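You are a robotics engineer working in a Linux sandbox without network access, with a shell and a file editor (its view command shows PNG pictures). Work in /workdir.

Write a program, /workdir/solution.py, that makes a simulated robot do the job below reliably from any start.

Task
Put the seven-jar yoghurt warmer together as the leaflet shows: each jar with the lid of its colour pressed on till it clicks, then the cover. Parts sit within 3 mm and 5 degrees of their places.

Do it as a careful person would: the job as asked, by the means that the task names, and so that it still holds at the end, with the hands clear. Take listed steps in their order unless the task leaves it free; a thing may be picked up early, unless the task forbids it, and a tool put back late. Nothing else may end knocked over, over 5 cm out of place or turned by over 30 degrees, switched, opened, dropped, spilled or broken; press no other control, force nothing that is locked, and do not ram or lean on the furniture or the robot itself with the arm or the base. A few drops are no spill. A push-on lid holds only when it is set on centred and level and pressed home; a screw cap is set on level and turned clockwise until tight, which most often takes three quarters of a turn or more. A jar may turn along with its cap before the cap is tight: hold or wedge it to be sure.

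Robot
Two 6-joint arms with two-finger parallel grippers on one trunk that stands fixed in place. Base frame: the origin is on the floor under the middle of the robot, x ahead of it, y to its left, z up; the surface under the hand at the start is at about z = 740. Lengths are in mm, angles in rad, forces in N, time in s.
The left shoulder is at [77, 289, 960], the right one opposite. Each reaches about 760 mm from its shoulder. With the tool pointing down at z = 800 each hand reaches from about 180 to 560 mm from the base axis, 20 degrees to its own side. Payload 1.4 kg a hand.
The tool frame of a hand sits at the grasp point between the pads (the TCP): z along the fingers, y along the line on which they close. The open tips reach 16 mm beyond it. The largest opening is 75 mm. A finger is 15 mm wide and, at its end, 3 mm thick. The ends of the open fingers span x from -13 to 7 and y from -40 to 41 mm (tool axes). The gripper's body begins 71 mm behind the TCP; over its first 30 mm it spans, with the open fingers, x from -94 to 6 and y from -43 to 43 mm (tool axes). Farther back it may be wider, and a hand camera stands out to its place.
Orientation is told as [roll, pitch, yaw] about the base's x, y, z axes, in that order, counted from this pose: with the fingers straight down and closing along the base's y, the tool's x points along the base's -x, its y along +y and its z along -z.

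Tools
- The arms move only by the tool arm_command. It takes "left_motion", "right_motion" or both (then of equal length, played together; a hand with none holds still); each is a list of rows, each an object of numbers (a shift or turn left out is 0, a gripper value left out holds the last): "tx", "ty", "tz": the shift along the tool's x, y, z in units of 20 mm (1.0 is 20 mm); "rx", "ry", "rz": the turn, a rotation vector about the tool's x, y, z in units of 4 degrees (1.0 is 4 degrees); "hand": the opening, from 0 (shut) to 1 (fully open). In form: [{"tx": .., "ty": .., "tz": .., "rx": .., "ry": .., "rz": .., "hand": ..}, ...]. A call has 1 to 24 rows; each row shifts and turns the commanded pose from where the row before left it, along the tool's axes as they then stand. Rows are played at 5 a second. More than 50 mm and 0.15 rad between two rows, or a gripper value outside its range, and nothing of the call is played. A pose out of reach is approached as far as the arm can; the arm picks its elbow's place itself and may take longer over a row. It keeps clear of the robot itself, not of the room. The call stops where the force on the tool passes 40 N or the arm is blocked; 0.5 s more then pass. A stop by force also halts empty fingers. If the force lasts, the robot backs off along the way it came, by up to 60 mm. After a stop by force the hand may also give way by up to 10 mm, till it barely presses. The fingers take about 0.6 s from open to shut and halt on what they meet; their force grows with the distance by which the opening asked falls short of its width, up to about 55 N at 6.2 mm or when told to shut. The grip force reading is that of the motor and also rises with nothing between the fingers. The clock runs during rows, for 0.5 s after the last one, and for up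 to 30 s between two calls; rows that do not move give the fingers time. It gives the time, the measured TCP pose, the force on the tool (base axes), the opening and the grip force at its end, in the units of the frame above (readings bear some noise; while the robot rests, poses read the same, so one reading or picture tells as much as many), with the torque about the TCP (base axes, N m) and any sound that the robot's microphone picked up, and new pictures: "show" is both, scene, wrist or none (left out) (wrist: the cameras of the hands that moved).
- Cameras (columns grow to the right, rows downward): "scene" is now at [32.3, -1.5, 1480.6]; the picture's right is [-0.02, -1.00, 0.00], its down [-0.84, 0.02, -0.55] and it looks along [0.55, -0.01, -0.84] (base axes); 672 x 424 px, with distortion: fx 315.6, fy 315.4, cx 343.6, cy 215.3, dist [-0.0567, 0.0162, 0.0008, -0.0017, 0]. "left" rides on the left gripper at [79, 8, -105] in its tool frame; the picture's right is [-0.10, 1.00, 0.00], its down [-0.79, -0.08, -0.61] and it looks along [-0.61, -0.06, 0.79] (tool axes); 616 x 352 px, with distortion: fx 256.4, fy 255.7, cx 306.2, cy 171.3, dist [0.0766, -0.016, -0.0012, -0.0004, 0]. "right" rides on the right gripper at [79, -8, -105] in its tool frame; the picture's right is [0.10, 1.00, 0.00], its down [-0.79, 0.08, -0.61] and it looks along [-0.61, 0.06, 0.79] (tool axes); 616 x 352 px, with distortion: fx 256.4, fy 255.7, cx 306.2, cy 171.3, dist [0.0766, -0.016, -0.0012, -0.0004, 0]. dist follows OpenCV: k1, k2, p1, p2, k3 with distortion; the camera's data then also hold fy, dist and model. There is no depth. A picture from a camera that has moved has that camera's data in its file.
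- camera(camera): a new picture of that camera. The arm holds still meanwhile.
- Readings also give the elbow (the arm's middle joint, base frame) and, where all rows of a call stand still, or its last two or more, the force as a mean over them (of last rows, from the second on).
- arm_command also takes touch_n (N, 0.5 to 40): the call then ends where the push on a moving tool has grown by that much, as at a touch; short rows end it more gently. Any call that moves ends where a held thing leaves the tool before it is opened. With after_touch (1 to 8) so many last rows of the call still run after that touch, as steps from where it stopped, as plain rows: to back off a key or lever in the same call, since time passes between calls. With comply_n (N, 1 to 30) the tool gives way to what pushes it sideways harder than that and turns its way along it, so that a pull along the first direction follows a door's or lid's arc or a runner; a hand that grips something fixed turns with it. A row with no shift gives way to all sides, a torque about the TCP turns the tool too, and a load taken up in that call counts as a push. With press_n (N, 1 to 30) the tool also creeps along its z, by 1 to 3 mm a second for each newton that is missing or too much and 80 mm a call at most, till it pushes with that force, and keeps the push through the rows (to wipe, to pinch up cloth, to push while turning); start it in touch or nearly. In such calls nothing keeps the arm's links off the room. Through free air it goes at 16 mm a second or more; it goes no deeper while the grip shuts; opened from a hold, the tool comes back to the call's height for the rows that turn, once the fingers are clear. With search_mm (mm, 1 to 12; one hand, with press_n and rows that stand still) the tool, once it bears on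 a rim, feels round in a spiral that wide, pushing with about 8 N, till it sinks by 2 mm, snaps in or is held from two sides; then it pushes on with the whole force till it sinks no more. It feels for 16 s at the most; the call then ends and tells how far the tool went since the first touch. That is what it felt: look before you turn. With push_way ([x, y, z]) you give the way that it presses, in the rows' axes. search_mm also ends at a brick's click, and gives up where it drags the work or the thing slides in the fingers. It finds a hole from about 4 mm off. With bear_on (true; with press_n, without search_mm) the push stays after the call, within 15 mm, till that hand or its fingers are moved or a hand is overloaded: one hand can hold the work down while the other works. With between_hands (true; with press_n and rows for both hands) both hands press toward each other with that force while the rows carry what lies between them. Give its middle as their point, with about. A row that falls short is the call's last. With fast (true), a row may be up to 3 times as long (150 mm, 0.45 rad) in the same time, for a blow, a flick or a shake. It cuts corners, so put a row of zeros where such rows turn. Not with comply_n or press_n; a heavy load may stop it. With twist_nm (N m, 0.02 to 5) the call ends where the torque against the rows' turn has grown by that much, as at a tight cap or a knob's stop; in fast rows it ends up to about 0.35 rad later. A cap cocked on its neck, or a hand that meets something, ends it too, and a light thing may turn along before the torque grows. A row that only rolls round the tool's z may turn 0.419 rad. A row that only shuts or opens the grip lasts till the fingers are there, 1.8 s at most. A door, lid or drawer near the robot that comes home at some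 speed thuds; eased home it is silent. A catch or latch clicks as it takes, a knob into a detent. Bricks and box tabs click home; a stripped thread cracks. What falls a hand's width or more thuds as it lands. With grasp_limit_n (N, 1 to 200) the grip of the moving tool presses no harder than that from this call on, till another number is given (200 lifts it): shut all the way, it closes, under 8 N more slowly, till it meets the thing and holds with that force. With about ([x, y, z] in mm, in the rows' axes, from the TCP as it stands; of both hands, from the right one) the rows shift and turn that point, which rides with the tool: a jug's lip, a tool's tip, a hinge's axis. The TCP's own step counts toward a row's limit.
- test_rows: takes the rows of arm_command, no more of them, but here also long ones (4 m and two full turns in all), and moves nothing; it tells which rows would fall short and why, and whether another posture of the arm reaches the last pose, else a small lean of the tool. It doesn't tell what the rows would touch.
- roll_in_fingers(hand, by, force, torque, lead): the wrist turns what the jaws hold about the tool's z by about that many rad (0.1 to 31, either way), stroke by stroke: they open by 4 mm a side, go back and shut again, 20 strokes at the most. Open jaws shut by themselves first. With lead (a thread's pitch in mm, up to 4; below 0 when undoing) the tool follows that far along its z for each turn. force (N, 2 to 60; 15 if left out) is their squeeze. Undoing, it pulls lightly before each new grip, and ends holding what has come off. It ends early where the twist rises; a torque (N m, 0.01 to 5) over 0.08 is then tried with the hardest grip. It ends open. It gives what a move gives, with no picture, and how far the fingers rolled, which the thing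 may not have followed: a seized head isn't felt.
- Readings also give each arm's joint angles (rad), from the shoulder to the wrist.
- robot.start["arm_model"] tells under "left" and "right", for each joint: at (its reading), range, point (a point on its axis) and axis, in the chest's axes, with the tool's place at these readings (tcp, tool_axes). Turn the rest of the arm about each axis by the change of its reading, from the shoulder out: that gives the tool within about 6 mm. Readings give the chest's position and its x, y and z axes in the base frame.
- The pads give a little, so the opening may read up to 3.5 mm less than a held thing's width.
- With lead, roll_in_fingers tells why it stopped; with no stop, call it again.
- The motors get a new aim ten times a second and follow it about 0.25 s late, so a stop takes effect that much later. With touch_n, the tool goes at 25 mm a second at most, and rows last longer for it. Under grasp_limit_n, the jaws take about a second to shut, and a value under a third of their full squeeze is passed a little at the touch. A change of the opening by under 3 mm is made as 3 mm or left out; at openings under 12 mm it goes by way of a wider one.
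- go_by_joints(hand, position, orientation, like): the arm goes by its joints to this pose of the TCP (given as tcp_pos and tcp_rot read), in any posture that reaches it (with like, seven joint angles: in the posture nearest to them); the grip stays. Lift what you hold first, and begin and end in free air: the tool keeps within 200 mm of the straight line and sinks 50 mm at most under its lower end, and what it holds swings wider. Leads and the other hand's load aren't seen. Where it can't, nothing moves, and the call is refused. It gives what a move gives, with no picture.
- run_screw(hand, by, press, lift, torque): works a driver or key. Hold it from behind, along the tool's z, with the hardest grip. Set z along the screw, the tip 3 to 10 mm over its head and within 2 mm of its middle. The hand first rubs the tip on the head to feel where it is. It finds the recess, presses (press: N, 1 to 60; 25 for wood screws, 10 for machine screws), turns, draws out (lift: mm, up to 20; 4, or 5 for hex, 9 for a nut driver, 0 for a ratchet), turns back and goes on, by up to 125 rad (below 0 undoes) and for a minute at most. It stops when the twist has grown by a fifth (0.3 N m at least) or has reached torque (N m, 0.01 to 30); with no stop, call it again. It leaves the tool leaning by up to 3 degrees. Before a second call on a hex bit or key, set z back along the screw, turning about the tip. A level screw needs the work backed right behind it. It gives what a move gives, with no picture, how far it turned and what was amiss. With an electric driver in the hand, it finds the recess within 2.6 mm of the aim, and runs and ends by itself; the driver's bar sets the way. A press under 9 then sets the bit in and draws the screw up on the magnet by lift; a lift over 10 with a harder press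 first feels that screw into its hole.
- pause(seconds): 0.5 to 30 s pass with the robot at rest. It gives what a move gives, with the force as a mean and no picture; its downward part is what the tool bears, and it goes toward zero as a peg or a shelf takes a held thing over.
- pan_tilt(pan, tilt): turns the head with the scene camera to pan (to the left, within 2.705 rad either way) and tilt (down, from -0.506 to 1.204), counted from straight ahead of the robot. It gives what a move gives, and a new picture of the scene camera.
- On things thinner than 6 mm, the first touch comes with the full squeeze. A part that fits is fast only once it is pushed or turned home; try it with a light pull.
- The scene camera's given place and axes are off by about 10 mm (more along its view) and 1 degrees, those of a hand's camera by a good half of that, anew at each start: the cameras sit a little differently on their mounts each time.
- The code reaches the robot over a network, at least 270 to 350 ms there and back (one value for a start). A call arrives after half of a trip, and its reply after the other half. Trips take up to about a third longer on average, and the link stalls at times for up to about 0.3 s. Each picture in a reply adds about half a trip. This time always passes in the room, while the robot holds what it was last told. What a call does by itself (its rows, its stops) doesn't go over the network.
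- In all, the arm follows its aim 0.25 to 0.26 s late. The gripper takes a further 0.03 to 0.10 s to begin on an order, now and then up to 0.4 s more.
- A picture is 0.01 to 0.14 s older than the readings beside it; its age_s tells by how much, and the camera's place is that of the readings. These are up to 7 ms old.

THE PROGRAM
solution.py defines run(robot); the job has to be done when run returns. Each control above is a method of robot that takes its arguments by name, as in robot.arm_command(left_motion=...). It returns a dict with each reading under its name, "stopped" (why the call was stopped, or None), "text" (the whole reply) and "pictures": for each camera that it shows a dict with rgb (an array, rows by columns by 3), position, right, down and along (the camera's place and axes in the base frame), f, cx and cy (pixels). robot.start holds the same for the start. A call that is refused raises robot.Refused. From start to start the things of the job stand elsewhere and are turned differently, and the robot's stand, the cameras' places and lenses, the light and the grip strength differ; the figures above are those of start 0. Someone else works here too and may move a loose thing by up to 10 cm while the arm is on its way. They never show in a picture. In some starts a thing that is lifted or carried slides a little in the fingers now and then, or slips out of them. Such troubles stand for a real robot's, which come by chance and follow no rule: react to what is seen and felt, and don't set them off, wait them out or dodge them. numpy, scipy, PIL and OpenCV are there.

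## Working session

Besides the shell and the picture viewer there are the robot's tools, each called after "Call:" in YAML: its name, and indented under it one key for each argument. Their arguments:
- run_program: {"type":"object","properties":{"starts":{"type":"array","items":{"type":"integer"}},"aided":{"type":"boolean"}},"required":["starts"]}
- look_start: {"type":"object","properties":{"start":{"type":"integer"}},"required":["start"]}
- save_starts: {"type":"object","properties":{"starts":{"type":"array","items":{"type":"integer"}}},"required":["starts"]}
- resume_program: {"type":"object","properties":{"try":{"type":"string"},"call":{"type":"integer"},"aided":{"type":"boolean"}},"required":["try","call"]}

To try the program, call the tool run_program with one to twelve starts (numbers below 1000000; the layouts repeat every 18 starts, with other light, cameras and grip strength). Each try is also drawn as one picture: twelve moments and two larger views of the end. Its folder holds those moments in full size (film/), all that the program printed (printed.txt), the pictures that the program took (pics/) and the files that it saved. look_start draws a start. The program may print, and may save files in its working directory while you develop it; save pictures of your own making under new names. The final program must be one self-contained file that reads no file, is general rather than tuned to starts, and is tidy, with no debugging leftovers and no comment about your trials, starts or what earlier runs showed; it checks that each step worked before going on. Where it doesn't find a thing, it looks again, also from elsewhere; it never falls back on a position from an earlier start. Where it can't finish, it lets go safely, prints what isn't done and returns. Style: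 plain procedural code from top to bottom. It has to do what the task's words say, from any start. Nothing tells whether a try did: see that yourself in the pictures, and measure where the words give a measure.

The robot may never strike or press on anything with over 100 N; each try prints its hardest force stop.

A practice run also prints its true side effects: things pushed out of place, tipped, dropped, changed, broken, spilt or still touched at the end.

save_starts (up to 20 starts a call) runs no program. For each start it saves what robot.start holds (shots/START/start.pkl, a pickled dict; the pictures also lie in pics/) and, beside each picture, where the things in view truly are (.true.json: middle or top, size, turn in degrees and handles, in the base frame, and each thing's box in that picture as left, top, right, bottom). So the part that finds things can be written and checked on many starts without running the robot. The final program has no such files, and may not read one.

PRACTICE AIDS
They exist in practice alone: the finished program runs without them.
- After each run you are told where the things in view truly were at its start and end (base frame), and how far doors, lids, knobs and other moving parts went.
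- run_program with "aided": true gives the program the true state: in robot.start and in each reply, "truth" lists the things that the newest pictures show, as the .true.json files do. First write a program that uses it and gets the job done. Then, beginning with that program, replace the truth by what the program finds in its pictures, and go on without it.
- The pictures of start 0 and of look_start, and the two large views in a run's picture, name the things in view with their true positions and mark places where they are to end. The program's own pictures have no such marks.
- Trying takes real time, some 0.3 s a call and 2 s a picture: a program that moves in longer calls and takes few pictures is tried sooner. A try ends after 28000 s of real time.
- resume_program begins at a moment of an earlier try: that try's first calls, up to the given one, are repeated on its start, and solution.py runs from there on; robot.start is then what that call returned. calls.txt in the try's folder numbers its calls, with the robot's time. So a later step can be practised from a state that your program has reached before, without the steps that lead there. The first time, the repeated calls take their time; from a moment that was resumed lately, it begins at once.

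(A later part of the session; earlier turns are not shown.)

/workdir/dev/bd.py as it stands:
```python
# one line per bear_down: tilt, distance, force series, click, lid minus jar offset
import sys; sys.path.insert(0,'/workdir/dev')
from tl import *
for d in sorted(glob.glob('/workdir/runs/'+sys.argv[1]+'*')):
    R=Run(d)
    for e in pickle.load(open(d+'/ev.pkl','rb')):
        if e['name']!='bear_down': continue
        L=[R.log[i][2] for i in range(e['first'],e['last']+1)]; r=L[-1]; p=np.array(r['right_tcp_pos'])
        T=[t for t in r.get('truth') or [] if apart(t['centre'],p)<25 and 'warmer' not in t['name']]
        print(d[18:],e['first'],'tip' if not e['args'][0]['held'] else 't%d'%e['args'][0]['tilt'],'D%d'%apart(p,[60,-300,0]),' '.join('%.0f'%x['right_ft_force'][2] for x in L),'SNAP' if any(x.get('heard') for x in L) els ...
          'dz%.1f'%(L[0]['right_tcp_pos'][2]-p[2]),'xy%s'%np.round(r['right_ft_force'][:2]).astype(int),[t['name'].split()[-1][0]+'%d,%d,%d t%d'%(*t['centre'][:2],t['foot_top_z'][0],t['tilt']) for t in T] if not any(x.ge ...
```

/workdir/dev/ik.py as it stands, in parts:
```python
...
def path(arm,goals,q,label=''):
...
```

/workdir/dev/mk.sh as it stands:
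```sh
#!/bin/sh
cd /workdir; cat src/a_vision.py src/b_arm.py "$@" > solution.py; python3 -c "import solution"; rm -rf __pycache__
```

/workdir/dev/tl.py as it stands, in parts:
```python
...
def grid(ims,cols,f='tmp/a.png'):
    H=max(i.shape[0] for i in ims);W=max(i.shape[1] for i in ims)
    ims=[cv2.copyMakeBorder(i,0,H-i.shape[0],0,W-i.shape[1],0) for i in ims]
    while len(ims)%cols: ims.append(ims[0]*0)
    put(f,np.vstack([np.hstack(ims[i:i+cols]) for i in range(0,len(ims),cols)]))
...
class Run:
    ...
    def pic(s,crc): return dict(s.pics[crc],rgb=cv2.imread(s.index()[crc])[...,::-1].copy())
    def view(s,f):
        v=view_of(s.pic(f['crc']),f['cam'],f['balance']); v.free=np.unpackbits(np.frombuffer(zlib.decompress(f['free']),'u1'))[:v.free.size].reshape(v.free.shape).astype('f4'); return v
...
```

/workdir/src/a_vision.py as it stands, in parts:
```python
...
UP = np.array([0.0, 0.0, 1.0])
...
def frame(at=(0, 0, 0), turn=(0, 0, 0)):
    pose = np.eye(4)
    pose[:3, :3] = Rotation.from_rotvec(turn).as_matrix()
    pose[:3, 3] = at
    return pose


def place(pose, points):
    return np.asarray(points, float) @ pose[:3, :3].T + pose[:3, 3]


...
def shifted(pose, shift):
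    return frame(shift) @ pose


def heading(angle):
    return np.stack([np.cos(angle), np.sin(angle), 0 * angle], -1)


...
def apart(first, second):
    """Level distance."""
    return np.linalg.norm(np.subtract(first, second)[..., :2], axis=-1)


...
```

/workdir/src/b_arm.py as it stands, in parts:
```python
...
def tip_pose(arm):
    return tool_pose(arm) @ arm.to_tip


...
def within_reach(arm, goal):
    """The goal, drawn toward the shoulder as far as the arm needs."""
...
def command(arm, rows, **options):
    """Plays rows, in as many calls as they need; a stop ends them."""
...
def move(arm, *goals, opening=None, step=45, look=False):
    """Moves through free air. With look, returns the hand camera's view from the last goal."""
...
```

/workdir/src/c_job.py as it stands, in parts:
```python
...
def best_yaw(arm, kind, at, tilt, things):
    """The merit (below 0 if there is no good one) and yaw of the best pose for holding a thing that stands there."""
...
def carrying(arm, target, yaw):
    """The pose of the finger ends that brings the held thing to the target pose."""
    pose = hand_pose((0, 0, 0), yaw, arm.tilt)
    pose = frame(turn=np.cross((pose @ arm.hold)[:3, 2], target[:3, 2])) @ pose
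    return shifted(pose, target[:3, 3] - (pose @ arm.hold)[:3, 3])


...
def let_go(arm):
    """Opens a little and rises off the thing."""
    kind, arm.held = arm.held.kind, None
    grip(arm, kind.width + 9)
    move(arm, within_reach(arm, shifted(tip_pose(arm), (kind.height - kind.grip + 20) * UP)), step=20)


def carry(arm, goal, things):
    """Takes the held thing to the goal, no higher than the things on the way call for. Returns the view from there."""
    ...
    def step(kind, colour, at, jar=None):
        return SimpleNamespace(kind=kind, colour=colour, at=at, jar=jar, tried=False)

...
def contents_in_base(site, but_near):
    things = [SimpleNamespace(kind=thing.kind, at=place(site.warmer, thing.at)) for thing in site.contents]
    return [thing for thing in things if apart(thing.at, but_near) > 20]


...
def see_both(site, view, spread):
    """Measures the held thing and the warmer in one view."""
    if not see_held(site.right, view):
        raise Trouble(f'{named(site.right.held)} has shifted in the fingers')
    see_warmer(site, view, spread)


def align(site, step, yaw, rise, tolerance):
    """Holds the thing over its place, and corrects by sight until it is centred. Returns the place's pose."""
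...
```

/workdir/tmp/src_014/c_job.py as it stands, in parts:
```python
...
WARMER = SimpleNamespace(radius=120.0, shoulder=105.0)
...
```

```bash
cd /workdir && python3 dev/bd.py 018 | cut -c1-170; cat dev/tl.py; python3 dev/lg.py 018_start4 19 31 | cut -c1-220
```

```text
start0 144 t20 D485 6 9 12 SNAP dz2.3 xy[-2  0] 
start0 163 t20 D422 5 14 18 SNAP dz2.9 xy[-1  0] 
start0 182 t30 D541 1 7 7 11 13 10 14 15 15 14 15 14 16 14 16 -- dz4.0 xy[ 0 -1] ['j585,-139,772 t0', 'l586,-139,832 t0']
start1 156 t20 D488 16 26 -- dz1.9 xy[-6 -2] ['j538,-153,772 t1', 'l531,-157,838 t2']
start1 180 t22 D490 14 18 19 25 -- dz7.4 xy[0 0] ['j537,-154,772 t0', 'l531,-157,825 t16']
start1 188 tip D494 1 13 20 26 28 27 28 28 30 27 29 28 28 28 28 -- dz11.0 xy[-6 -2] ['j538,-153,772 t0', 'l533,-155,826 t15']
start1 211 tip D492 -0 6 15 20 25 27 27 28 27 28 27 28 29 29 29 -- dz10.0 xy[-5 -1] ['j538,-153,772 t0', 'l533,-155,826 t15']
start1 244 t22 D489 14 17 25 -- dz2.2 xy[-1 -2] ['j538,-153,772 t0', 'l527,-155,826 t20']
start1 283 t20 D487 20 27 -- dz4.5 xy[-7 -4] ['j538,-153,772 t0', 'l529,-158,840 t180']
start1 314 t22 D484 19 27 -- dz4.2 xy[-7 -5] ['j538,-153,772 t0', 'l529,-157,840 t180']
start1 332 t22 D485 19 27 -- dz3.2 xy[-7 -2] ['j538,-153,772 t0', 'l528,-159,840 t180']
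start13 139 t20 D495 9 15 22 -- dz3.5 xy[-4 -2] ['j504,-78,772 t0', 'l505,-76,828 t11']
start13 148 tip D498 0 5 7 7 9 8 10 13 10 10 12 14 12 11 12 -- dz9.6 xy[1 0] ['j503,-78,772 t0', 'l504,-78,832 t0']
start13 176 t22 D492 6 12 12 17 18 21 SNAP dz4.5 xy[-4 -2] 
start13 198 t20 D424 4 10 16 19 SNAP dz3.7 xy[-3 -2] 
start13 218 t24 D544 1 5 6 8 6 10 10 12 9 12 8 11 11 9 11 -- dz5.2 xy[1 0] ['j571,-102,772 t0', 'l571,-101,832 t0']
start20 163 t20 D486 3 8 13 16 16 SNAP dz4.1 xy[-2 -2] 
start20 185 t20 D418 5 10 14 20 SNAP dz3.2 xy[-3 -1] 
start20 206 t28 D543 4 4 10 10 13 13 14 14 16 15 16 13 15 17 16 -- dz4.1 xy[-1  0] ['j589,-154,772 t0', 'l589,-153,832 t0']
start21 145 t20 D508 4 10 11 16 SNAP dz4.2 xy[-2  0] 
start21 166 t20 D442 4 9 16 19 SNAP dz4.0 xy[-1 -1] 
start21 193 t30 D565 1 4 8 9 9 12 10 12 13 13 11 12 13 13 14 -- dz4.3 xy[0 0] ['j611,-149,772 t0', 'l611,-149,832 t0']
start23 137 t20 D491 11 14 SNAP dz7.4 xy[0 1] 
start23 157 t20 D446 2 9 14 18 SNAP dz3.8 xy[-4 -2] 
start23 181 t32 D560 1 6 8 9 12 12 12 11 11 12 13 13 10 10 11 -- dz2.6 xy[-1  0] ['j603,-135,772 t0', 'l603,-134,832 t0']
start24 148 t20 D452 5 12 14 SNAP dz3.0 xy[-2  0] 
start24 168 t20 D410 2 10 14 16 SNAP dz3.4 xy[-4 -2] 
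start24 186 t30 D519 0 6 11 10 13 15 15 14 16 15 15 17 18 16 18 -- dz5.1 xy[-2 -1] ['j556,-121,772 t0', 'l557,-121,832 t0']
start4 161 t20 D500 1 7 13 15 16 18 18 SNAP dz4.2 xy[-3 -1] 
start4 183 t20 D474 -0 8 10 14 15 17 18 SNAP dz4.5 xy[-1 -1] 
start4 207 t28 D568 -1 6 6 8 9 12 10 13 10 12 10 12 11 SNAP dz4.2 xy[-4  0] 
start4 248 t20 D463 2 10 13 SNAP dz2.5 xy[-2 -1] 
start4 269 t20 D427 2 10 15 18 SNAP dz3.0 xy[-3 -1] 
start4 290 t34 D540 2 7 8 12 9 SNAP dz3.4 xy[-5 -1] 
start4 324 t20 D532 1 4 6 10 12 10 10 13 15 13 11 14 11 14 12 -- dz4.7 xy[-3 -2] ['j533,-50,772 t0', 'l534,-49,832 t0']
import sys,pickle,json,glob,time,os
sys.path[:0]=['/workdir/src','/workdir/dev']
import numpy as np, cv2
np.set_printoptions(suppress=True,linewidth=200,precision=2)
from a_vision import *
def put(f,im): cv2.imwrite(f,np.ascontiguousarray(im[...,::-1]).astype('u1'))
def show(view,items,sc=2,up=True,box=None,label=''):
    o=cv2.resize(np.clip(view.rgb,0,255).astype('u1'),None,fx=sc,fy=sc,interpolation=cv2.INTER_CUBIC); allp=[]
    for k,(outline,pose) in enumerate(items):
        pts,_,kinds=outline(place(np.linalg.inv(pose),view.pose[:3,3])); u=project(view,place(pose,pts)); fr=sample(view.free,u)>.5; allp.append(u)
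        for p,f in zip(u,fr):
            if abs(p).max()<3000: cv2.circle(o,tuple(np.round(((p+.5)*sc-.5)*16).astype(int)),14,[(255,0,255),(0,255,255),(255,255,0)][k%3] if f else (0,0,255),-1,cv2.LINE_AA,4)
    if box is not None:
        a=np.vstack(allp); c=(a.min(0)+a.max(0))/2*sc; o=cv2.getRectSubPix(o,box,(float(round(c[0]))+.5,float(round(c[1]))+.5))
    o=o[::-1,::-1].copy() if up else o
    if label: cv2.putText(o,label,(3,14),0,.5,(0,0,0),3); cv2.putText(o,label,(3,14),0,.5,(255,255,0),1)
    return o
def grid(ims,cols,f='tmp/a.png'):
    H=max(i.shape[0] for i in ims);W=max(i.shape[1] for i in ims)
    ims=[cv2.copyMakeBorder(i,0,H-i.shape[0],0,W-i.shape[1],0) for i in ims]
    while len(ims)%cols: ims.append(ims[0]*0)
    put(f,np.vstack([np.hstack(ims[i:i+cols]) for i in range(0,len(ims),cols)]))
def start(i): return pickle.load(open(f'/workdir/shots/{i}/start.pkl','rb'))
def true(i,cam='scene'): return json.load(open(glob.glob(f'/workdir/shots/{i}/pics/*{cam}.true.json')[0]))
def shape_fit(make,x0,sel,spread=(3,3,3,1,1,0),widths=(4,3,2,1.5,1.5),prior=None):
    x=np.array(x0,float); n=len(x)
    for w in widths:
        A=[];B=[];W=[]
        O=make(*x); rowsA=[]
        for k,(v,P,col) in enumerate(sel):
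            eye=place(np.linalg.inv(P),v.pose[:3,3]); pts,ah,kinds=O(eye)
            seen=sample(v.free,project(v,place(P,pts)))>.5
            u,nn,kk,sl=edge_lines(v,O,P); off,pr=edge_profiles(v,col,u,nn,kk,w+.5)
            pk=pr[:,1:-1].argmax(1)+1; a,b,c=(pr[np.arange(len(pk)),pk+j] for j in(-1,0,1))
            m=off[pk]+.25*np.clip((c-a)/np.maximum(2*b-a-c,1e-6),-1,1)
            J=np.zeros((len(u),n+6*len(sel))); J[:,n+6*k:n+6*k+6]=sl
            for j in range(n):
                y=x.copy(); y[j]+=1e-4; p2=make(*y)(eye)[0]
                J[:,j]=((project(v,place(P,p2))[seen]-u)*nn).sum(1)/1e-4
            A.append(J);B.append(m);W.append(b*(b>=np.maximum(a,c))*(b>.1))
        A,B,W=np.vstack(A),np.concatenate(B),np.concatenate(W)
        sp=np.r_[np.full(n,10.) if prior is None else prior,np.tile(np.r_[spread[:3],np.radians(spread[3:])]+1e-6,len(sel))]; d=np.zeros(len(sp))
        for _ in range(10):
            t=W/(.25+(B-A@d)**2); d=np.linalg.solve((A.T*t)@A+np.diag(4/sp**2),A.T@(t*B))
        x+=d[:n]
        for k,s in enumerate(sel): s[1]=nudged(s[1],d[n+6*k:n+6*k+6])
        print(x,np.median(abs(B-A@d)[W>0]).round(3))
    return x
import zlib
class Run:
    def __init__(s,d):
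        s.d=glob.glob(f'/workdir/runs/{d:03d}_*')[0] if isinstance(d,int) else d
        s.log,s.fits=pickle.load(open(s.d+'/rec.pkl','rb')); s.files=None
        s.pics={p['crc']:p for _,_,r in s.log for p in r['pictures'].values()}
    def index(s):
        if s.files is None:
            f=s.d+'/crc.pkl'
            if not os.path.exists(f): pickle.dump({zlib.crc32(np.ascontiguousarray(cv2.imread(g)[...,::-1])):g for g in glob.glob(s.d+'/pics/*.png')},open(f,'wb'))
            s.files=pickle.load(open(f,'rb'))
        return s.files
    def pic(s,crc): return dict(s.pics[crc],rgb=cv2.imread(s.index()[crc])[...,::-1].copy())
    def view(s,f):
        v=view_of(s.pic(f['crc']),f['cam'],f['balance']); v.free=np.unpackbits(np.frombuffer(zlib.decompress(f['free']),'u1'))[:v.free.size].reshape(v.free.shape).astype('f4'); return v
    def show(s,fs,sc=1,box=None,label=None):
        fs=fs if isinstance(fs,list) else [fs]; v=s.view(fs[0])
        return show(v,[((lambda e,f=f:f['points']),f['pose']) for f in fs],sc,v.rgb.shape[0]==352,box,label or '%d '%fs[0]['call']+' '.join('%.2f'%f['support'] for f in fs))
19 68s pick>settle.m r1 [420.8 -344.7 809.9] F[0 0 0] g68.8 |wj 425,-343,750 t0
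20 70s fetch>pick>grip r1 [420.9 -345.1 810.4] F[-1 0 0] g52.9 |wj 425,-343,751 t0
21 72s put_in>carry.m r17 [426.2 -325.9 880.6] F[-1 0 -1] g42.9 STOP row 4 : the held thing left the tool; the comma |wj 424,-350,750 t0
22 0s recover>put_down_all>head_view
23 78s set_down>carry.m r24 [328.7 46.3 830.3] F[-2 -2 0] g0.0
24 83s withdraw>travel.m r22 [256.2 -493.3 991. ] F[0 1 0] g0.0
25 0s recover>head_view
  find_warmer warm 0.73 n402 [520.6 -121.3 739.8] d[0.6 2.7 -0.2] lean 1.1
  find_warmer warm 0.74 n402 [520.6 -121.3 739.9] d[-0. 0. 0.] lean 1.1
26 90s inspect>travel.m r17 [494.1 -132.2 915.5] F[-1 -1 0] g75.1
  see_warmer ? 0.98 n402 [521.8 -120.4 739.4] d[1.3 0.9 -0.6] lean 0.0
  see_seated ? 0.29 n223 [516.8 -123.5 769.3] d[-5. -3. -2.2] lean 3.5
  identify JAR 0.40 n223 [531.5 -115.5 772.2] d[9.7 4.9 -7.2] lean 0.9
  identify JAR 0.42 n223 [531.9 -115.3 772.2] d[0.4 0.2 -0.1] lean 1.0
27 95s withdraw>travel.m r15 [254.5 -492.1 993.6] F[-1 0 -2] g75.1
28 0s carry_out>fetch>head_view
  survey KNOB 0.89 n104 [504.4 290.2 749.9] d[-0.6 0.2 -0.1] lean 0.0
  survey LID 0.75 n104 [416.3 -576.1 749.8] d[1.3 3.9 -0.2] lean 0.0
  survey LID 0.93 n104 [415.7 443.2 749.7] d[0.7 -1.8 -0.3] lean 0.0
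  survey LID 0.86 n104 [605.4 -498.9 749.9] d[0.4 1.1 -0.1] lean 0.0
  survey LID 0.82 n104 [511.5 -577. 749.7] d[-3.5 3. -0.3] lean 0.0
  survey LID 0.88 n104 [605.5 -577.7 749.8] d[0.5 2.3 -0.2] lean 0.0
  survey LID 0.73 n104 [625.7 418.8 749.9] d[0.7 -1.2 -0.1] lean 0.0
  survey LID 0.68 n104 [512.1 -498.5 749.6] d[-2.9 6.5 -0.4] lean 0.0
  survey JAR 0.57 n223 [417.2 -497.1 750.1] d[2.2 -2.1 0.1] lean 0.0
  survey JAR 0.65 n223 [418.1 -419. 749.9] d[-1.9 1. -0.1] lean 0.0
  survey JAR 0.55 n223 [606.1 -343. 750.2] d[1.1 -3. 0.2] lean 0.0
  find_fallen FALL 0.29 n282 [377.9 397. 778.8] d[0. 2.4 1.5] lean 90.2
  find_fallen FALL 0.28 n282 [377.9 397.1 778.7] d[-0.1 0.1 -0. ] lean 90.3
  find_fallen FALL 0.28 n282 [423.3 456.8 778.8] d[1.2 1.4 1.5] lean 90.1
  find_fallen FALL 0.29 n282 [423.3 456.9 778.8] d[0.1 0.1 -0. ] lean 90.2
  find_fallen FALL 0.34 n282 [602.8 -514.4 776.1] d[-4.3 -4. -1.2] lean 89.5
  find_fallen FALL 0.35 n282 [602.5 -514.7 775.9] d[-0.4 -0.3 -0.1] lean 89.4
  find_fallen FALL 0.35 n282 [566.9 -447.3 778.8] d[4. 2.3 1.5] lean 90.0
  find_fallen FALL 0.35 n282 [567.2 -447.1 778.8] d[0.3 0.2 0. ] lean 90.0
  find_fallen FALL 0.28 n282 [418.3 -587. 778.8] d[6.7 3.7 1.5] lean 90.3
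  find_fallen FALL 0.28 n282 [418.8 -586.7 778.9] d[0.5 0.3 0.1] lean 90.4
  find_fallen FALL 0.32 n282 [386.2 -519.5 778. ] d[-2.2 -0.3 0.7] lean 89.2
  find_fallen FALL 0.33 n282 [386. -519.5 778.1] d[-0.2 0.1 0.1] lean 89.1
  find_fallen FALL 0.34 n282 [285.6 521.9 777.7] d[-5.2 3.5 0.4] lean 90.8
  find_fallen FALL 0.34 n282 [285.5 522.1 777.8] d[-0.1 0.2 0. ] lean 90.9
  find_fallen FALL 0.48 n282 [223.9 543.5 782.5] d[4.7 1.9 5.2] lean 90.2
  find_fallen FALL 0.48 n282 [224.1 543.8 782.9] d[0.2 0.3 0.4] lean 90.3
  find_fallen FALL 0.32 n282 [356.9 486. 778. ] d[-1. 1.4 0.7] lean 91.0
  find_fallen FALL 0.33 n282 [356.9 486. 778. ] d[0. 0.1 0.1] lean 91.2
  find_fallen FALL 0.34 n282 [406.7 541.8 777.2] d[4.6 -3.6 -0.1] lean 88.9
  find_fallen FALL 0.34 n282 [406.9 541.5 777.2] d[0.2 -0.3 -0.1] lean 88.8
  survey JAR 0.65 n223 [512.6 -419.6 750.1] d[2.6 0.4 0.1] lean 0.0
  survey JAR 0.59 n223 [512.4 -341.4 750.1] d[2.4 -1.4 0.1] lean 0.0
  survey JAR 0.61 n223 [606.6 -420.7 750.1] d[1.6 -0.7 0.1] lean 0.0
  find_fallen FALL 0.34 n282 [567.5 372.4 770. ] d[-2.1 -5.5 -7.3] lean 91.9
  find_fallen FALL 0.34 n282 [567.7 372.3 770.1] d[0.2 -0.1 0.1] lean 92.2
  find_fallen FALL 0.33 n282 [630. 423.7 778.6] d[-0.4 1.6 1.3] lean 90.6
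  find_fallen FALL 0.33 n282 [630. 423.8 778.7] d[0. 0.1 0.1] lean 90.8
  find_fallen FALL 0.39 n282 [521.7 -577.1 777.9] d[1.3 0. 0.6] lean 90.5
  find_fallen FALL 0.39 n282 [521.7 -577.3 778. ] d[0. -0.2 0.1] lean 90.5
  find_fallen FALL 0.33 n282 [464.6 -528.2 777.4] d[5. 4.7 0.1] lean 89.0
  find_fallen FALL 0.34 n282 [464.9 -527.8 777.3] d[0.3 0.4 -0.1] lean 88.8
  find_fallen FALL 0.33 n282 [602.7 -573.3 765. ] d[-7.7 3.8 -12.3] lean 90.9
  find_fallen FALL 0.32 n282 [601.9 -572.9 764.2] d[-0.8 0.4 -0.8] lean 91.0
  find_fallen FALL 0.38 n282 [549.9 -524.9 769.9] d[0.3 8. -7.4] lean 91.0
  find_fallen FALL 0.40 n282 [549.9 -524.1 769.4] d[0. 0.8 -0.5] lean 91.2
  find_fallen FALL 0.19 n282 [637.6 393.7 778.2] d[0.5 -0.9 0.9] lean 89.9
  find_fallen FALL 0.20 n282 [637.5 393.6 778.2] d[-0.1 -0.1 -0. ] lean 89.9
  find_fallen FALL 0.16 n282 [593. 459.6 781.1] d[0.1 4.1 3.8] lean 89.5
  find_fallen FALL 0.17 n282 [592.9 459.7 781.2] d[-0.1 0.2 0. ] lean 89.4
  find_fallen FALL 0.46 n282 [636.5 -423.1 776. ] d[-0.1 2.6 -1.3] lean 89.6
  find_fallen FALL 0.46 n282 [636.4 -423. 775.9] d[-0.1 0.1 -0.1] lean 89.6
  find_fallen FALL 0.47 n282 [620. -353.9 785.6] d[6.6 0.3 8.3] lean 92.2
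  find_fallen FALL 0.46 n282 [620.4 -353.9 786. ] d[0.4 0.1 0.3] lean 92.6
  survey JAR 0.50 n223 [417.3 -348.2 749.8] d[-2.7 1.8 -0.2] lean 0.0
  survey JAR 0.29 n223 [437.1 -521.7 749.4] d[-7.9 8.3 -0.6] lean 0.0
  survey JAR 0.35 n223 [631.4 -438.6 749.3] d[-8.6 6.4 -0.7] lean 0.0
  survey JAR 0.37 n223 [633.7 -358.3 749.2] d[-11.3 6.7 -0.8] lean 0.0
  find_fallen FALL 0.42 n282 [637.3 498.2 785.4] d[0.2 3.6 8.1] lean 89.1
  find_fallen FALL 0.41 n282 [637.3 498.2 785.8] d[-0.1 0.1 0.4] lean 89.0
  find_fallen FALL 0.44 n282 [594.9 555.3 782.5] d[2. -0.1 5.2] lean 89.2
  find_fallen FALL 0.44 n282 [594.9 555.3 782.8] d[0. -0. 0.3] lean 89.1
  find_fallen FALL 0.38 n282 [663.5 522.7 779.4] d[-3.6 3.1 2.1] lean 88.6
  find_fallen FALL 0.38 n282 [663.3 522.5 779.4] d[-0.2 -0.2 -0. ] lean 88.4
  find_fallen FALL 0.55 n282 [622.2 580.2 778.1] d[-0.7 -0.2 0.8] lean 89.7
  find_fallen FALL 0.56 n282 [622. 580.1 778.1] d[-0.2 -0.1 -0. ] lean 89.6
  find_fallen FALL 0.32 n282 [696.5 553.9 777.4] d[-5.6 4.3 0.1] lean 89.0
  find_fallen FALL 0.32 n282 [696.3 553.9 777.4] d[-0.2 0. 0. ] lean 88.8
  find_fallen FALL 0.46 n282 [655.1 611.8 777.3] d[-2.8 1.4 0. ] lean 89.8
  find_fallen FALL 0.47 n282 [655. 611.8 777.4] d[-0.1 -0.1 0. ] lean 89.8
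  find_fallen FALL 0.53 n282 [663.1 -377.3 775.7] d[-2.3 4.8 -1.6] lean 89.5
  find_fallen FALL 0.52 n282 [662.8 -376.9 775.8] d[-0.3 0.4 0.1] lean 89.3
  find_fallen FALL 0.51 n282 [603.5 -341.6 777.5] d[-1.1 -3.7 0.2] lean 90.5
  find_fallen FALL 0.50 n282 [603.5 -341.9 777.5] d[-0. -0.2 0. ] lean 90.6
  find_fallen FALL 0.37 n282 [516.9 -510. 776.2] d[-0.2 0.5 -1.1] lean 89.6
  find_fallen FALL 0.37 n282 [516.9 -510. 776.2] d[0. -0. -0.] lean 89.5
  find_fallen FALL 0.30 n282 [473.1 -450.5 776.3] d[0.2 -0.9 -1. ] lean 89.5
  find_fallen FALL 0.31 n282 [473.1 -450.6 776.1] d[0. -0.1 -0.2] lean 89.3
29 130s sight>travel.m l15 [599.6 530.1 891.8] F[-1 -1 0] g68.8
  identify JAR 0.40 n223 [671. 555.8 775.2] d[23.6 3.3 27.2] lean 0.0
  identify JAR 0.40 n223 [672.5 552.6 775. ] d[1.5 -3.2 -0.3] lean 0.0
  find_fallen FALL 0.37 n282 [645.5 574.3 781.6] d[6. 7.3 3.3] lean 90.5
  find_fallen FALL 0.36 n282 [646.1 574.8 781.5] d[0.5 0.5 -0.1] lean 90.4
  find_fallen FALL 0.41 n282 [602. 635.1 787.4] d[6.6 7.2 9.1] lean 89.4
  find_fallen FALL 0.42 n282 [602.4 635.5 787.2] d[0.5 0.3 -0.2] lean 89.4
30 136s withdraw>travel.m l13 [256.9 495. 991.3] F[0 1 -2] g68.8
```

```bash
cd /workdir && python3 - <<'E'
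import sys; sys.path.insert(0,'dev')
from tl import *
R=Run('runs/018_start4')
print(R.log[21][2]['stopped']); print(R.log[21][2]['text'][:900]); print(list(R.log[21][2].keys()))
print(R.log[160][2]['truth'][:3])
E
python3 dev/lg.py 018_start1 128 158 x | cut -c1-200; cat runs/018_start1/printed.txt | head -20
```

```text
stopped in row 4 (right hand): the held thing left the tool; the commanded pose is now the measured one
time: 71.7
left_tcp_pos: [253.8, 489.1, 992.5]
left_tcp_rot: [-0.062, -0.386, 0.862]
left_ft_force: [-0.1, 0.6, 0.2]
left_moment: [-0.01, 0.0, -0.01]
left_finger_gap: 75.1
left_gripper_force: 0.0
left_joint angles: [-0.808, -0.197, 0.0, 1.958, 0.991, 1.527, 0.051]
left_elbow: [38.1, 277.1, 1219.1]
right_tcp_pos: [426.2, -325.9, 880.6]
right_tcp_rot: [0.016, -0.396, 0.019]
right_ft_force: [-1.3, 0.2, -1.0]
right_moment: [0.01, -0.03, -0.01]
right_finger_gap: 42.9
right_gripper_force: 0.1
right_joint angles: [-0.084, 0.241, 0.0, 1.965, 0.545, 1.517, -0.094]
right_elbow: [143.1, -307.0, 1216.1]
right joints allow a turn about the tool's z of: [2.269, -1.92]
chest position: [0.0, -0.1, 960.3]
chest axes: [[1.0, 0.0, 0.0], [0.0, 1.0, 0.0], [0.0, 0.0, 1.0]]
head pan, tilt: [-0.124, 1.03]
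stopped in row 4 (right hand): the held thing left the tool; the commanded pose is now the measured one
['stopped', 'text', 'time', 'left_tcp_pos', 'left_tcp_rot', 'left_ft_force', 'left_moment', 'left_finger_gap', 'left_gripper_force', 'left_joint angles', 'left_elbow', 'right_tcp_pos', 'right_tcp_rot', 'right_ft_force', 'right_moment', 'right_finger_gap', 'right_gripper_force', 'right_joint angles', 'right_elbow', "right joints allow a turn about the tool's z of", 'chest position', 'chest axes', 'head pan, tilt', 'stopped in row 4 (right hand)', 'truth', 'pictures', 'by']
[{'name': 'jar warmer', 'centre': [527.0, -122.0, 769.0], 'size': [236.0, 240.0, 58.0], 'yaw': -64.0, 'tilt': 0, 'foot_top_z': [740.0, 798.0]}, {'name': 'white banded jar', 'centre': [529.0, -122.0, 806.0], 'size': [54.0, 54.0, 68.0], 'yaw': -33.0, 'tilt': 0, 'foot_top_z': [772.0, 840.0]}, {'name': 'red banded jar', 'centre': [523.0, -193.0, 806.0], 'size': [54.0, 54.0, 68.0], 'yaw': -45.0, 'tilt': 0, 'foot_top_z': [772.0, 840.0]}]
128 418s pick>settle.m r1 [610.8 -417.3 806.9] F[3 -1 0] g68.8 |gj 615,-421,750 t0
129 419s fetch>pick>grip r1 [609.3 -417.3 805.1] F[0 0 0] g52.2 |gj 615,-421,750 t0
130 425s put_in>carry.m r22 [528.4 -101.8 923. ] F[-3 0 -1] g52.2 |gj 532,-102,866 t1 |rj 493,-96,772 t0
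131 426s carry_out>put_in.m r2 [561.9 -88. 919.9] F[-5 -3 -1] g52.2 |gj 566,-89,864 t0
132 429s put_in>align.m r7 [561.1 -86.5 856.3] F[-2 -1 0] g52.2 |gj 565,-89,799 t1
133 431s put_in>align.m r3 [560.9 -85.9 854.3] F[1 1 0] g52.2 |gj 565,-89,797 t1
134 433s put_in>align.m r3 [559.6 -85.3 854.7] F[2 0 -1] g52.2 |gj 564,-89,797 t1
135 436s carry_out>put_in>lower r7 [561.4 -83.9 830.5] F[0 1 0] g52.2 |gj 565,-87,774 t0
136 437s put_in>let_go>grip r1 [561.1 -84.2 828.8] F[2 0 0] g62.3 |gj 565,-87,772 t0
137 439s put_in>let_go.m r4 [562.6 -83.1 874.4] F[0 1 -1] g62.3 |gj 565,-87,772 t0
138 441s inspect>travel.m r5 [533.5 -94.7 913.5] F[1 0 -1] g74.9 |gj 565,-87,772 t0
139 446s withdraw>travel.m r17 [247. -484.5 987.9] F[-1 0 0] g74.9
140 0s carry_out>fetch>head_view
141 451s sight>travel.m r11 [484.6 -477.7 887.5] F[-1 -1 0] g74.9
142 455s fetch>pick.m r7 [515.6 -497.7 791.2] F[1 0 1] g74.9 |wl 520,-499,750 t0
143 457s fetch>pick>lower r6 [515.9 -498.6 770.1] F[0 1 1] g74.9 |wl 520,-499,750 t0
144 458s fetch>pick.m r2 [515.8 -498.6 770. ] F[0 1 0] g74.9 |wl 520,-499,750 t0
145 460s pick>settle.m r1 [513.3 -498.2 767.8] F[3 1 1] g74.9 |wl 520,-499,750 t0
146 461s pick>settle.m r1 [515.3 -498.5 769.8] F[-2 1 1] g74.9 |wl 520,-499,750 t0
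147 463s fetch>pick>grip r1 [514.6 -498.5 769.1] F[-2 0 0] g56.9 |wl 520,-499,751 t0
148 468s put_in>carry.m r23 [501. -154.4 885.6] F[0 0 1] g56.9 |wl 504,-156,866 t0 |wj 537,-153,772 t0
149 471s carry_out>put_in.m r2 [532.4 -153.8 882.9] F[-4 -2 0] g56.9 |wl 536,-155,863 t1 |wj 537,-153,772 t0
150 472s put_in>align.m r4 [532.1 -152.9 865.4] F[-1 0 0] g56.9 |wl 536,-155,845 t0 |wj 537,-153,772 t0
151 475s put_in>align.m r3 [525.4 -155.9 861.1] F[2 1 1] g56.9 |wl 528,-157,841 t0 |wj 537,-153,772 t0
152 478s put_in>align.m r3 [526.9 -155.6 865.7] F[-1 0 -1] g56.9 |wl 530,-157,845 t1 |wj 537,-153,772 t0
153 481s put_in>align.m r3 [526.3 -156.6 864.8] F[1 0 1] g56.9 |wl 530,-158,845 t1 |wj 537,-153,772 t0
154 483s carry_out>put_in r2 [526.7 -155.7 859.7] F[1 0 4] g56.9 |wj 537,-153,772 t0 |wl 530,-158,839 t1
155 484s carry_out>put_in r2 [526.4 -156. 858.4] F[-1 0 7] g56.9 |wj 537,-153,772 t0 |wl 530,-158,839 t1
156 486s carry_out>put_in r2 [526.2 -155.1 856.6] F[-4 -2 16] g56.9 |wj 538,-153,772 t1 |wl 530,-158,839 t1
157 487s carry_out>put_in>bear_down r3 [526.5 -155.9 854.7] F[-6 -2 26] g56.9 |wj 538,-153,772 t1 |wl 531,-157,838 t2
Setback: the red jar is not in the fingers.
Setback: the white lid has moved.
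Setback: the white lid has moved.
Setback: the white lid has moved.
Setback: the white lid is not in the fingers.
Setback: the fingers have not closed squarely on the white lid.
Setback: the white lid is not seen.
Setback: the white lid has moved.
Not in place: the white lid, the red lid, the red lid, the red lid, the green lid, the green lid, the green lid, the blue cover.
cpu 247 calls 340
```

```bash
cd /workdir && cp src/c_job.py tmp/c_job_018.py && cat > tmp/exp.py <<'E'


def _truth(arm):
    p = tip_pose(arm)[:3, 3]; T = arm.reply['truth']
    near = lambda w: min((t for t in T if w in t['name']), key=lambda t: apart(t['centre'], p))
    l, j = near('snap lid'), near('banded')
    return np.subtract(l['centre'], j['centre'])[:2], l['foot_top_z'][0], l['tilt'], j['centre'], j['tilt'], near('jar warmer')['centre']
_TR = [[(3, 0, 9), (0, 3, 9), (-3, 0, 25)], [(-4, 0, 9), (0, -4, 9), (4, 0, 25)], [(2, 2, 9), (-3, -3, 9), (0, 0, 25)]]
def put_in(site, step):
    arm = site.right
    target = site.warmer @ frame(step.at)
    yaw = best_yaw(arm, step.kind, target[:3, 3], arm.tilt, contents_in_base(site, target[:3, 3]))[1]
    over = step.at * [1, 1, 0] + (WARMER.height + 18) * UP
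    step.tried = True
    see_both(site, carry(arm, carrying(arm, frame(place(site.warmer, over) - 35 * heading(yaw)), yaw), site.around), 5)
    move(arm, within_reach(arm, carrying(arm, site.warmer @ frame(over), yaw)))
    step.jar = None
    for dx, dy, push in _TR.pop(0):
        target = align(site, step, yaw, 14, 1.5)
        for _ in range(3):
            miss = np.array([dx, dy]) - _truth(arm)[0]
            if np.linalg.norm(miss) < 0.9: break
            move(arm, shifted(carrying(arm, tip_pose(arm) @ arm.hold, yaw), np.r_[miss, 0]))
        print('before', (dx, dy, push), _truth(arm), 'tilt', arm.tilt, tip_pose(arm)[:3, 3].round(1), arm.reply['time'])
        stop = command(arm, [{'tx': 0.0}] * 3, press_n=push, search_mm=6, push_way=(-tip_pose(arm)[2, :3]).tolist())
        print('after', _truth(arm), tip_pose(arm)[:3, 3].round(1), arm.reply['time'], arm.reply['right_ft_force'], arm.reply.get('heard'), stop)
        print('   ', arm.reply['text'].split('head pan, tilt')[1][15:500].replace('\n', ' / '))
        if arm.clicked: break
        if push < 20: move(arm, shifted(tip_pose(arm), 16 * UP), step=8)
    let_go(arm)
    arm.clicked = True
E
python3 dev/res.py 018_start1 139 3 > tmp/res.py; dev/mk.sh src/c_job.py tmp/exp.py tmp/res.py dev/wrap.py
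```

```text
(no output)
```

Call:
resume_program:
  try: "018_start1"
  call: 139
  aided: true

```text
start 1: the program ran to its end; ended at 752 s after 90 calls; force stops 0; side effects: none; picture: runs/019_start1/film.png
truly, at the start (base frame, mm): jar warmer middle [535.0, -154.0, 769.0], turned -82.0 degrees; white banded jar middle [425.0, -343.0, 784.0], turned -90.0 degrees; red banded jar middle [425.0, -421.0, 784.0], turned -90.0 degrees; green banded jar middle [520.0, -343.0, 784.0], turned -90.0 degrees; red banded jar middle [425.0, -499.0, 784.0], turned -90.0 degrees; green banded jar middle [520.0, -421.0, 784.0], turned -90.0 degrees; red banded jar middle [615.0, -343.0, 784.0], turned -90.0 degrees; green banded jar middle [615.0, -421.0, 784.0], turned -90.0 degrees; warmer cover middle [494.0, 299.0, 797.0], turned -104.0 degrees; white snap lid middle [520.0, -499.0, 756.0], turned -90.0 degrees; red snap lid middle [425.0, -577.0, 756.0], turned -90.0 degrees; green snap lid middle [520.0, -577.0, 756.0], turned -90.0 degrees; red snap lid middle [425.0, 467.0, 756.0], turned -104.0 degrees; green snap lid middle [615.0, -577.0, 756.0], turned -90.0 degrees; red snap lid middle [615.0, -499.0, 756.0], turned -90.0 degrees; green snap lid middle [635.0, 414.0, 756.0], turned -104.0 degrees
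truly, at the end (base frame, mm): jar warmer middle [535.0, -154.0, 769.0], turned -82.0 degrees; white banded jar middle [537.0, -153.0, 806.0], turned -64.0 degrees; red banded jar middle [510.0, -220.0, 806.0], turned -57.0 degrees; green banded jar middle [465.0, -163.0, 806.0], turned -75.0 degrees; red banded jar middle [609.0, -144.0, 806.0], turned -57.0 degrees; green banded jar middle [581.0, -210.0, 806.0], turned -81.0 degrees; red banded jar middle [493.0, -96.0, 806.0], turned -89.0 degrees; green banded jar middle [565.0, -87.0, 806.0], turned -50.0 degrees; warmer cover middle [494.0, 299.0, 797.0], turned -104.0 degrees; white snap lid middle [538.0, -153.0, 839.0], turned -64.0 degrees; red snap lid middle [510.0, -219.0, 839.0], turned -42.0 degrees; green snap lid middle [520.0, -577.0, 756.0], turned -90.0 degrees; red snap lid middle [425.0, 467.0, 756.0], turned -104.0 degrees; green snap lid middle [615.0, -577.0, 756.0], turned -90.0 degrees; red snap lid middle [609.0, -144.0, 837.0], turned -67.0 degrees; green snap lid middle [635.0, 414.0, 756.0], turned -104.0 degrees
.0]) tilt 20 [ 538.3 -153.8  845.9] 475.6
after (array([2., 2.]), 830.0, 6, [539.0, -152.0, 807.0], 3, [535.0, -154.0, 769.0]) [ 539.4 -147.3  833.5] 493.3 [-3.0, -2.6, 10.0] None None
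    8]
before (0, 3, 9) (array([0., 4.]), 846.0, 0, [537.0, -154.0, 806.0], 0, [535.0, -154.0, 769.0]) tilt 20 [ 537.7 -151.1  849.5] 510.5
after (array([-3.,  3.]), 837.0, 3, [537.0, -153.0, 806.0], 0, [535.0, -154.0, 769.0]) [ 533.  -146.9  838.9] 528.5 [-2.5, -3.3, 11.3] None None
    8]
before (-3, 0, 25) (array([-3.,  0.]), 845.0, 0, [538.0, -154.0, 806.0], 0, [535.0, -154.0, 769.0]) tilt 20 [ 535.4 -152.5  848.5] 541.9
after (array([-1.,  1.]), 830.0, 2, [538.0, -154.0, 806.0], 0, [535.0, -154.0, 769.0]) [ 536.2 -150.3  831.3] 560.6 [-0.1, -2.5, 8.9] None None
    8]
before (-4, 0, 9) (array([-2.,  1.]), 846.0, 1, [509.0, -220.0, 806.0], 0, [535.0, -154.0, 769.0]) tilt 20 [ 504.2 -218.7  847.4] 592.4
after (array([-2.,  1.]), 835.0, 6, [509.0, -220.0, 806.0], 0, [535.0, -154.0, 769.0]) [ 502.9 -216.4  837.6] 610.2 [-1.3, -2.2, 7.7] None None
    8]
before (0, -4, 9) (array([ 0., -4.]), 845.0, 1, [509.0, -220.0, 806.0], 0, [535.0, -154.0, 769.0]) tilt 20 [ 506.4 -225.2  846.4] 617.3
after (array([ 0., -2.]), 840.0, 2, [509.0, -218.0, 808.0], 5, [535.0, -154.0, 769.0]) [ 504.7 -217.9  840.2] 635.0 [-1.6, -3.6, 11.6] None None
    8]
before (4, 0, 25) (array([ 3., -1.]), 845.0, 2, [510.0, -220.0, 806.0], 0, [535.0, -154.0, 769.0]) tilt 20 [ 510.4 -220.9  848. ] 642.0
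after (array([2., 1.]), 839.0, 2, [509.0, -219.0, 807.0], 3, [535.0, -154.0, 769.0]) [ 507.1 -215.5  839.4] 659.9 [-1.2, -1.1, 9.6] None None
    8]
before (2, 2, 9) (array([2., 2.]), 845.0, 0, [608.0, -143.0, 806.0], 0, [535.0, -154.0, 769.0]) tilt 30 [ 609.9 -140.5  848.5] 693.7
after (array([-1.,  2.]), 838.0, 3, [608.0, -144.0, 806.0], 1, [535.0, -154.0, 769.0]) [ 606.6 -139.2  839.6] 711.6 [3.7, -0.5, 8.0] None None
    8]
before (-3, -3, 9) (array([-4., -4.]), 845.0, 1, [609.0, -144.0, 806.0], 0, [535.0, -154.0, 769.0]) tilt 30 [ 606.6 -148.6  848.1] 726.2
after (array([0., 1.]), 831.0, 2, [609.0, -143.0, 807.0], 2, [535.0, -154.0, 769.0]) [ 609.9 -140.5  834.3] 744.5 [0.0, -0.2, 4.7] snap stopped in row 3 (right hand): it sank and bears again, or is held from two sides; the commanded pose is now the measured one
    8] / heard: snap / stopped in row 3 (right hand): it sank and bears again, or is held from two sides; the commanded pose is now the measured one
The warmer is put together.
cpu 17 calls 91
```

```bash
cd /workdir && ls runs | tail -3 && diff src/c_job.py tmp/c_job_018.py && python3 dev/al.py 018 015 016 017 | cut -c1-160 | head -60
```

```text
018_start24
018_start4
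019_start1
white 41 a mean [-1.71  0.79] sd [0.77 0.77] | b median [-3.44  0.25] sd [4.34 1.39]
red 54 a mean [-0.51 -0.17] sd [1.24 0.42] | b median [-0.55 -0.35] sd [0.87 0.41]
green 18 a mean [-0.46 -0.06] sd [1.53 1.13] | b median [-0.37  0.06] sd [0.53 0.35]
start12 133 white [-1.8  0.7] [-2.5  0.2] 0.35
start12 134 white [-1.6  0.7] [-0.5  0.1] 0.5
start12 135 white [-1.7  0.8] [-0.6  0.2] 0.54
start12 172 red [-3.  -0.5] [-2.6 -0.4] 0.77
start12 173 red [-2.2 -0.8] [-1.2 -0.7] 0.7
start0 139 white [-1.3  1.2] [-3.4  0.9] 0.28
start0 140 white [-0.8  1.3] [-2.9  1. ] 0.33
start0 141 white [-0.7  0.9] [-1.9  0.4] 0.35
start0 160 red [ 1.7 -0.1] [0.8 0.3] 0.88
start1 150 white [-1.3 -0.8] [-7.5 -2.9] 0.4
start1 151 white [-1.9 -0.1] [-9.1 -1.9] 0.43
start1 152 white [-1.7 -0.6] [-9.  -2.3] 0.44
start1 153 white [-1.  -0.4] [-8.4 -2.4] 0.52
start1 176 white [-2.4  1.8] [-8.9  2.3] 0.48
start1 177 white [-2.1  1.8] [-8.6  2.4] 0.45
start1 239 white [-0.9  2. ] [-9.2  1.9] 0.38
start1 240 white [-0.4  2.2] [-7.6  1.5] 0.46
start1 241 white [-0.1  1.6] [-7.   1.4] 0.32
start1 278 white [-2.3  0.9] [-9.4  1.9] 0.43
start1 279 white [-1.9  0.1] [-9.1  0.9] 0.38
start1 280 white [-2.3  0.2] [-9.6  0.9] 0.39
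start1 309 white [-2.2  0.9] [-9.4  1.8] 0.45
start1 310 white [-2.5  1.9] [-9.9  2.9] 0.44
start1 311 white [-2.8  1.6] [-10.3   2.8] 0.48
start1 327 white [-2.8  0.8] [-10.4   1.6] 0.43
start1 328 white [-3.2  1. ] [-10.6   1.8] 0.45
start1 329 white [-3.3  1.2] [-10.8   2.1] 0.42
start13 133 white [-2.7  0.7] [-0.9 -0.3] 0.39
start13 134 white [-2.2  1. ] [ 0.3 -0.2] 0.45
start13 135 white [-1.8  1.2] [1.2 0.1] 0.48
start13 136 white [-0.9  2.2] [1.8 1.1] 0.52
start13 172 white [-2.6  1.5] [0.5 0.3] 0.48
start13 173 white [-1.8  1.2] [ 1.3 -0. ] 0.55
start13 214 red [-2.9 -0.5] [-2.5 -0.5] 0.83
start13 215 red [-3.2 -0.1] [-2.6 -0.2] 0.81
start21 141 white [-2.2  0.5] [-0.4 -0.3] 0.53
start21 142 white [-1.9  0.9] [-0.1  0.1] 0.51
start21 187 red [-2.6 -0.2] [-1.7 -0.5] 0.68
start21 188 red [-2.9  0.1] [-1.8 -0.2] 0.68
start21 189 red [-2.7 -0.1] [-1.4 -0.7] 0.74
start21 190 red [-2.8  0.2] [-1.3 -0.5] 0.67
start23 133 white [-1.9 -0.4] [-5.4 -1.5] 0.34
start23 134 white [-2.1 -0.7] [-3.9 -1.5] 0.31
start23 173 red [-1.4 -0.7] [-1.9 -0.6] 0.77
start23 174 red [-1.3 -0. ] [-1.8  0.2] 0.77
start23 178 red [-1.4 -0.6] [-1.9 -0.6] 0.89
start24 145 white [-0.8 -0.1] [-2.  -0.5] 0.24
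start24 183 red [-1.2  0.3] [-2.  -0.1] 0.69
start4 157 white [-1.9  0.1] [-0.1 -0.4] 0.58
start4 318 green [-2.7  1.9] [-1.3  0.3] 0.7
start4 319 green [-2.8  1.9] [-0.9  0.3] 0.59
start4 320 green [-3.3  1.8] [-1.5  0.1] 0.71
start4 321 green [-2.7  2.2] [-0.7  0.4] 0.73
```

```bash
cd /workdir && cat > tmp/v1.py <<'E'
import sys; sys.path.insert(0,'/workdir/dev')
from tl import *
ims=[]
for d,cs in (('018_start1',(148,150)),('018_start0',(137,139)),('018_start23',(131,133))):
    R=Run('runs/'+d)
    for c in cs:
        fs=[f for f in R.fits if f['call']==c]
        v=R.view(fs[0]); im=np.clip(v.rgb,0,255).astype('u1')
        im=R.pic(fs[0]['crc'])['rgb'][::-1,::-1]
        ims.append(cv2.resize(im[60:352,130:490],None,fx=2,fy=2,interpolation=cv2.INTER_CUBIC))
grid(ims,2,'tmp/a.png')
E
python3 tmp/v1.py
```

```text
(no output)
```

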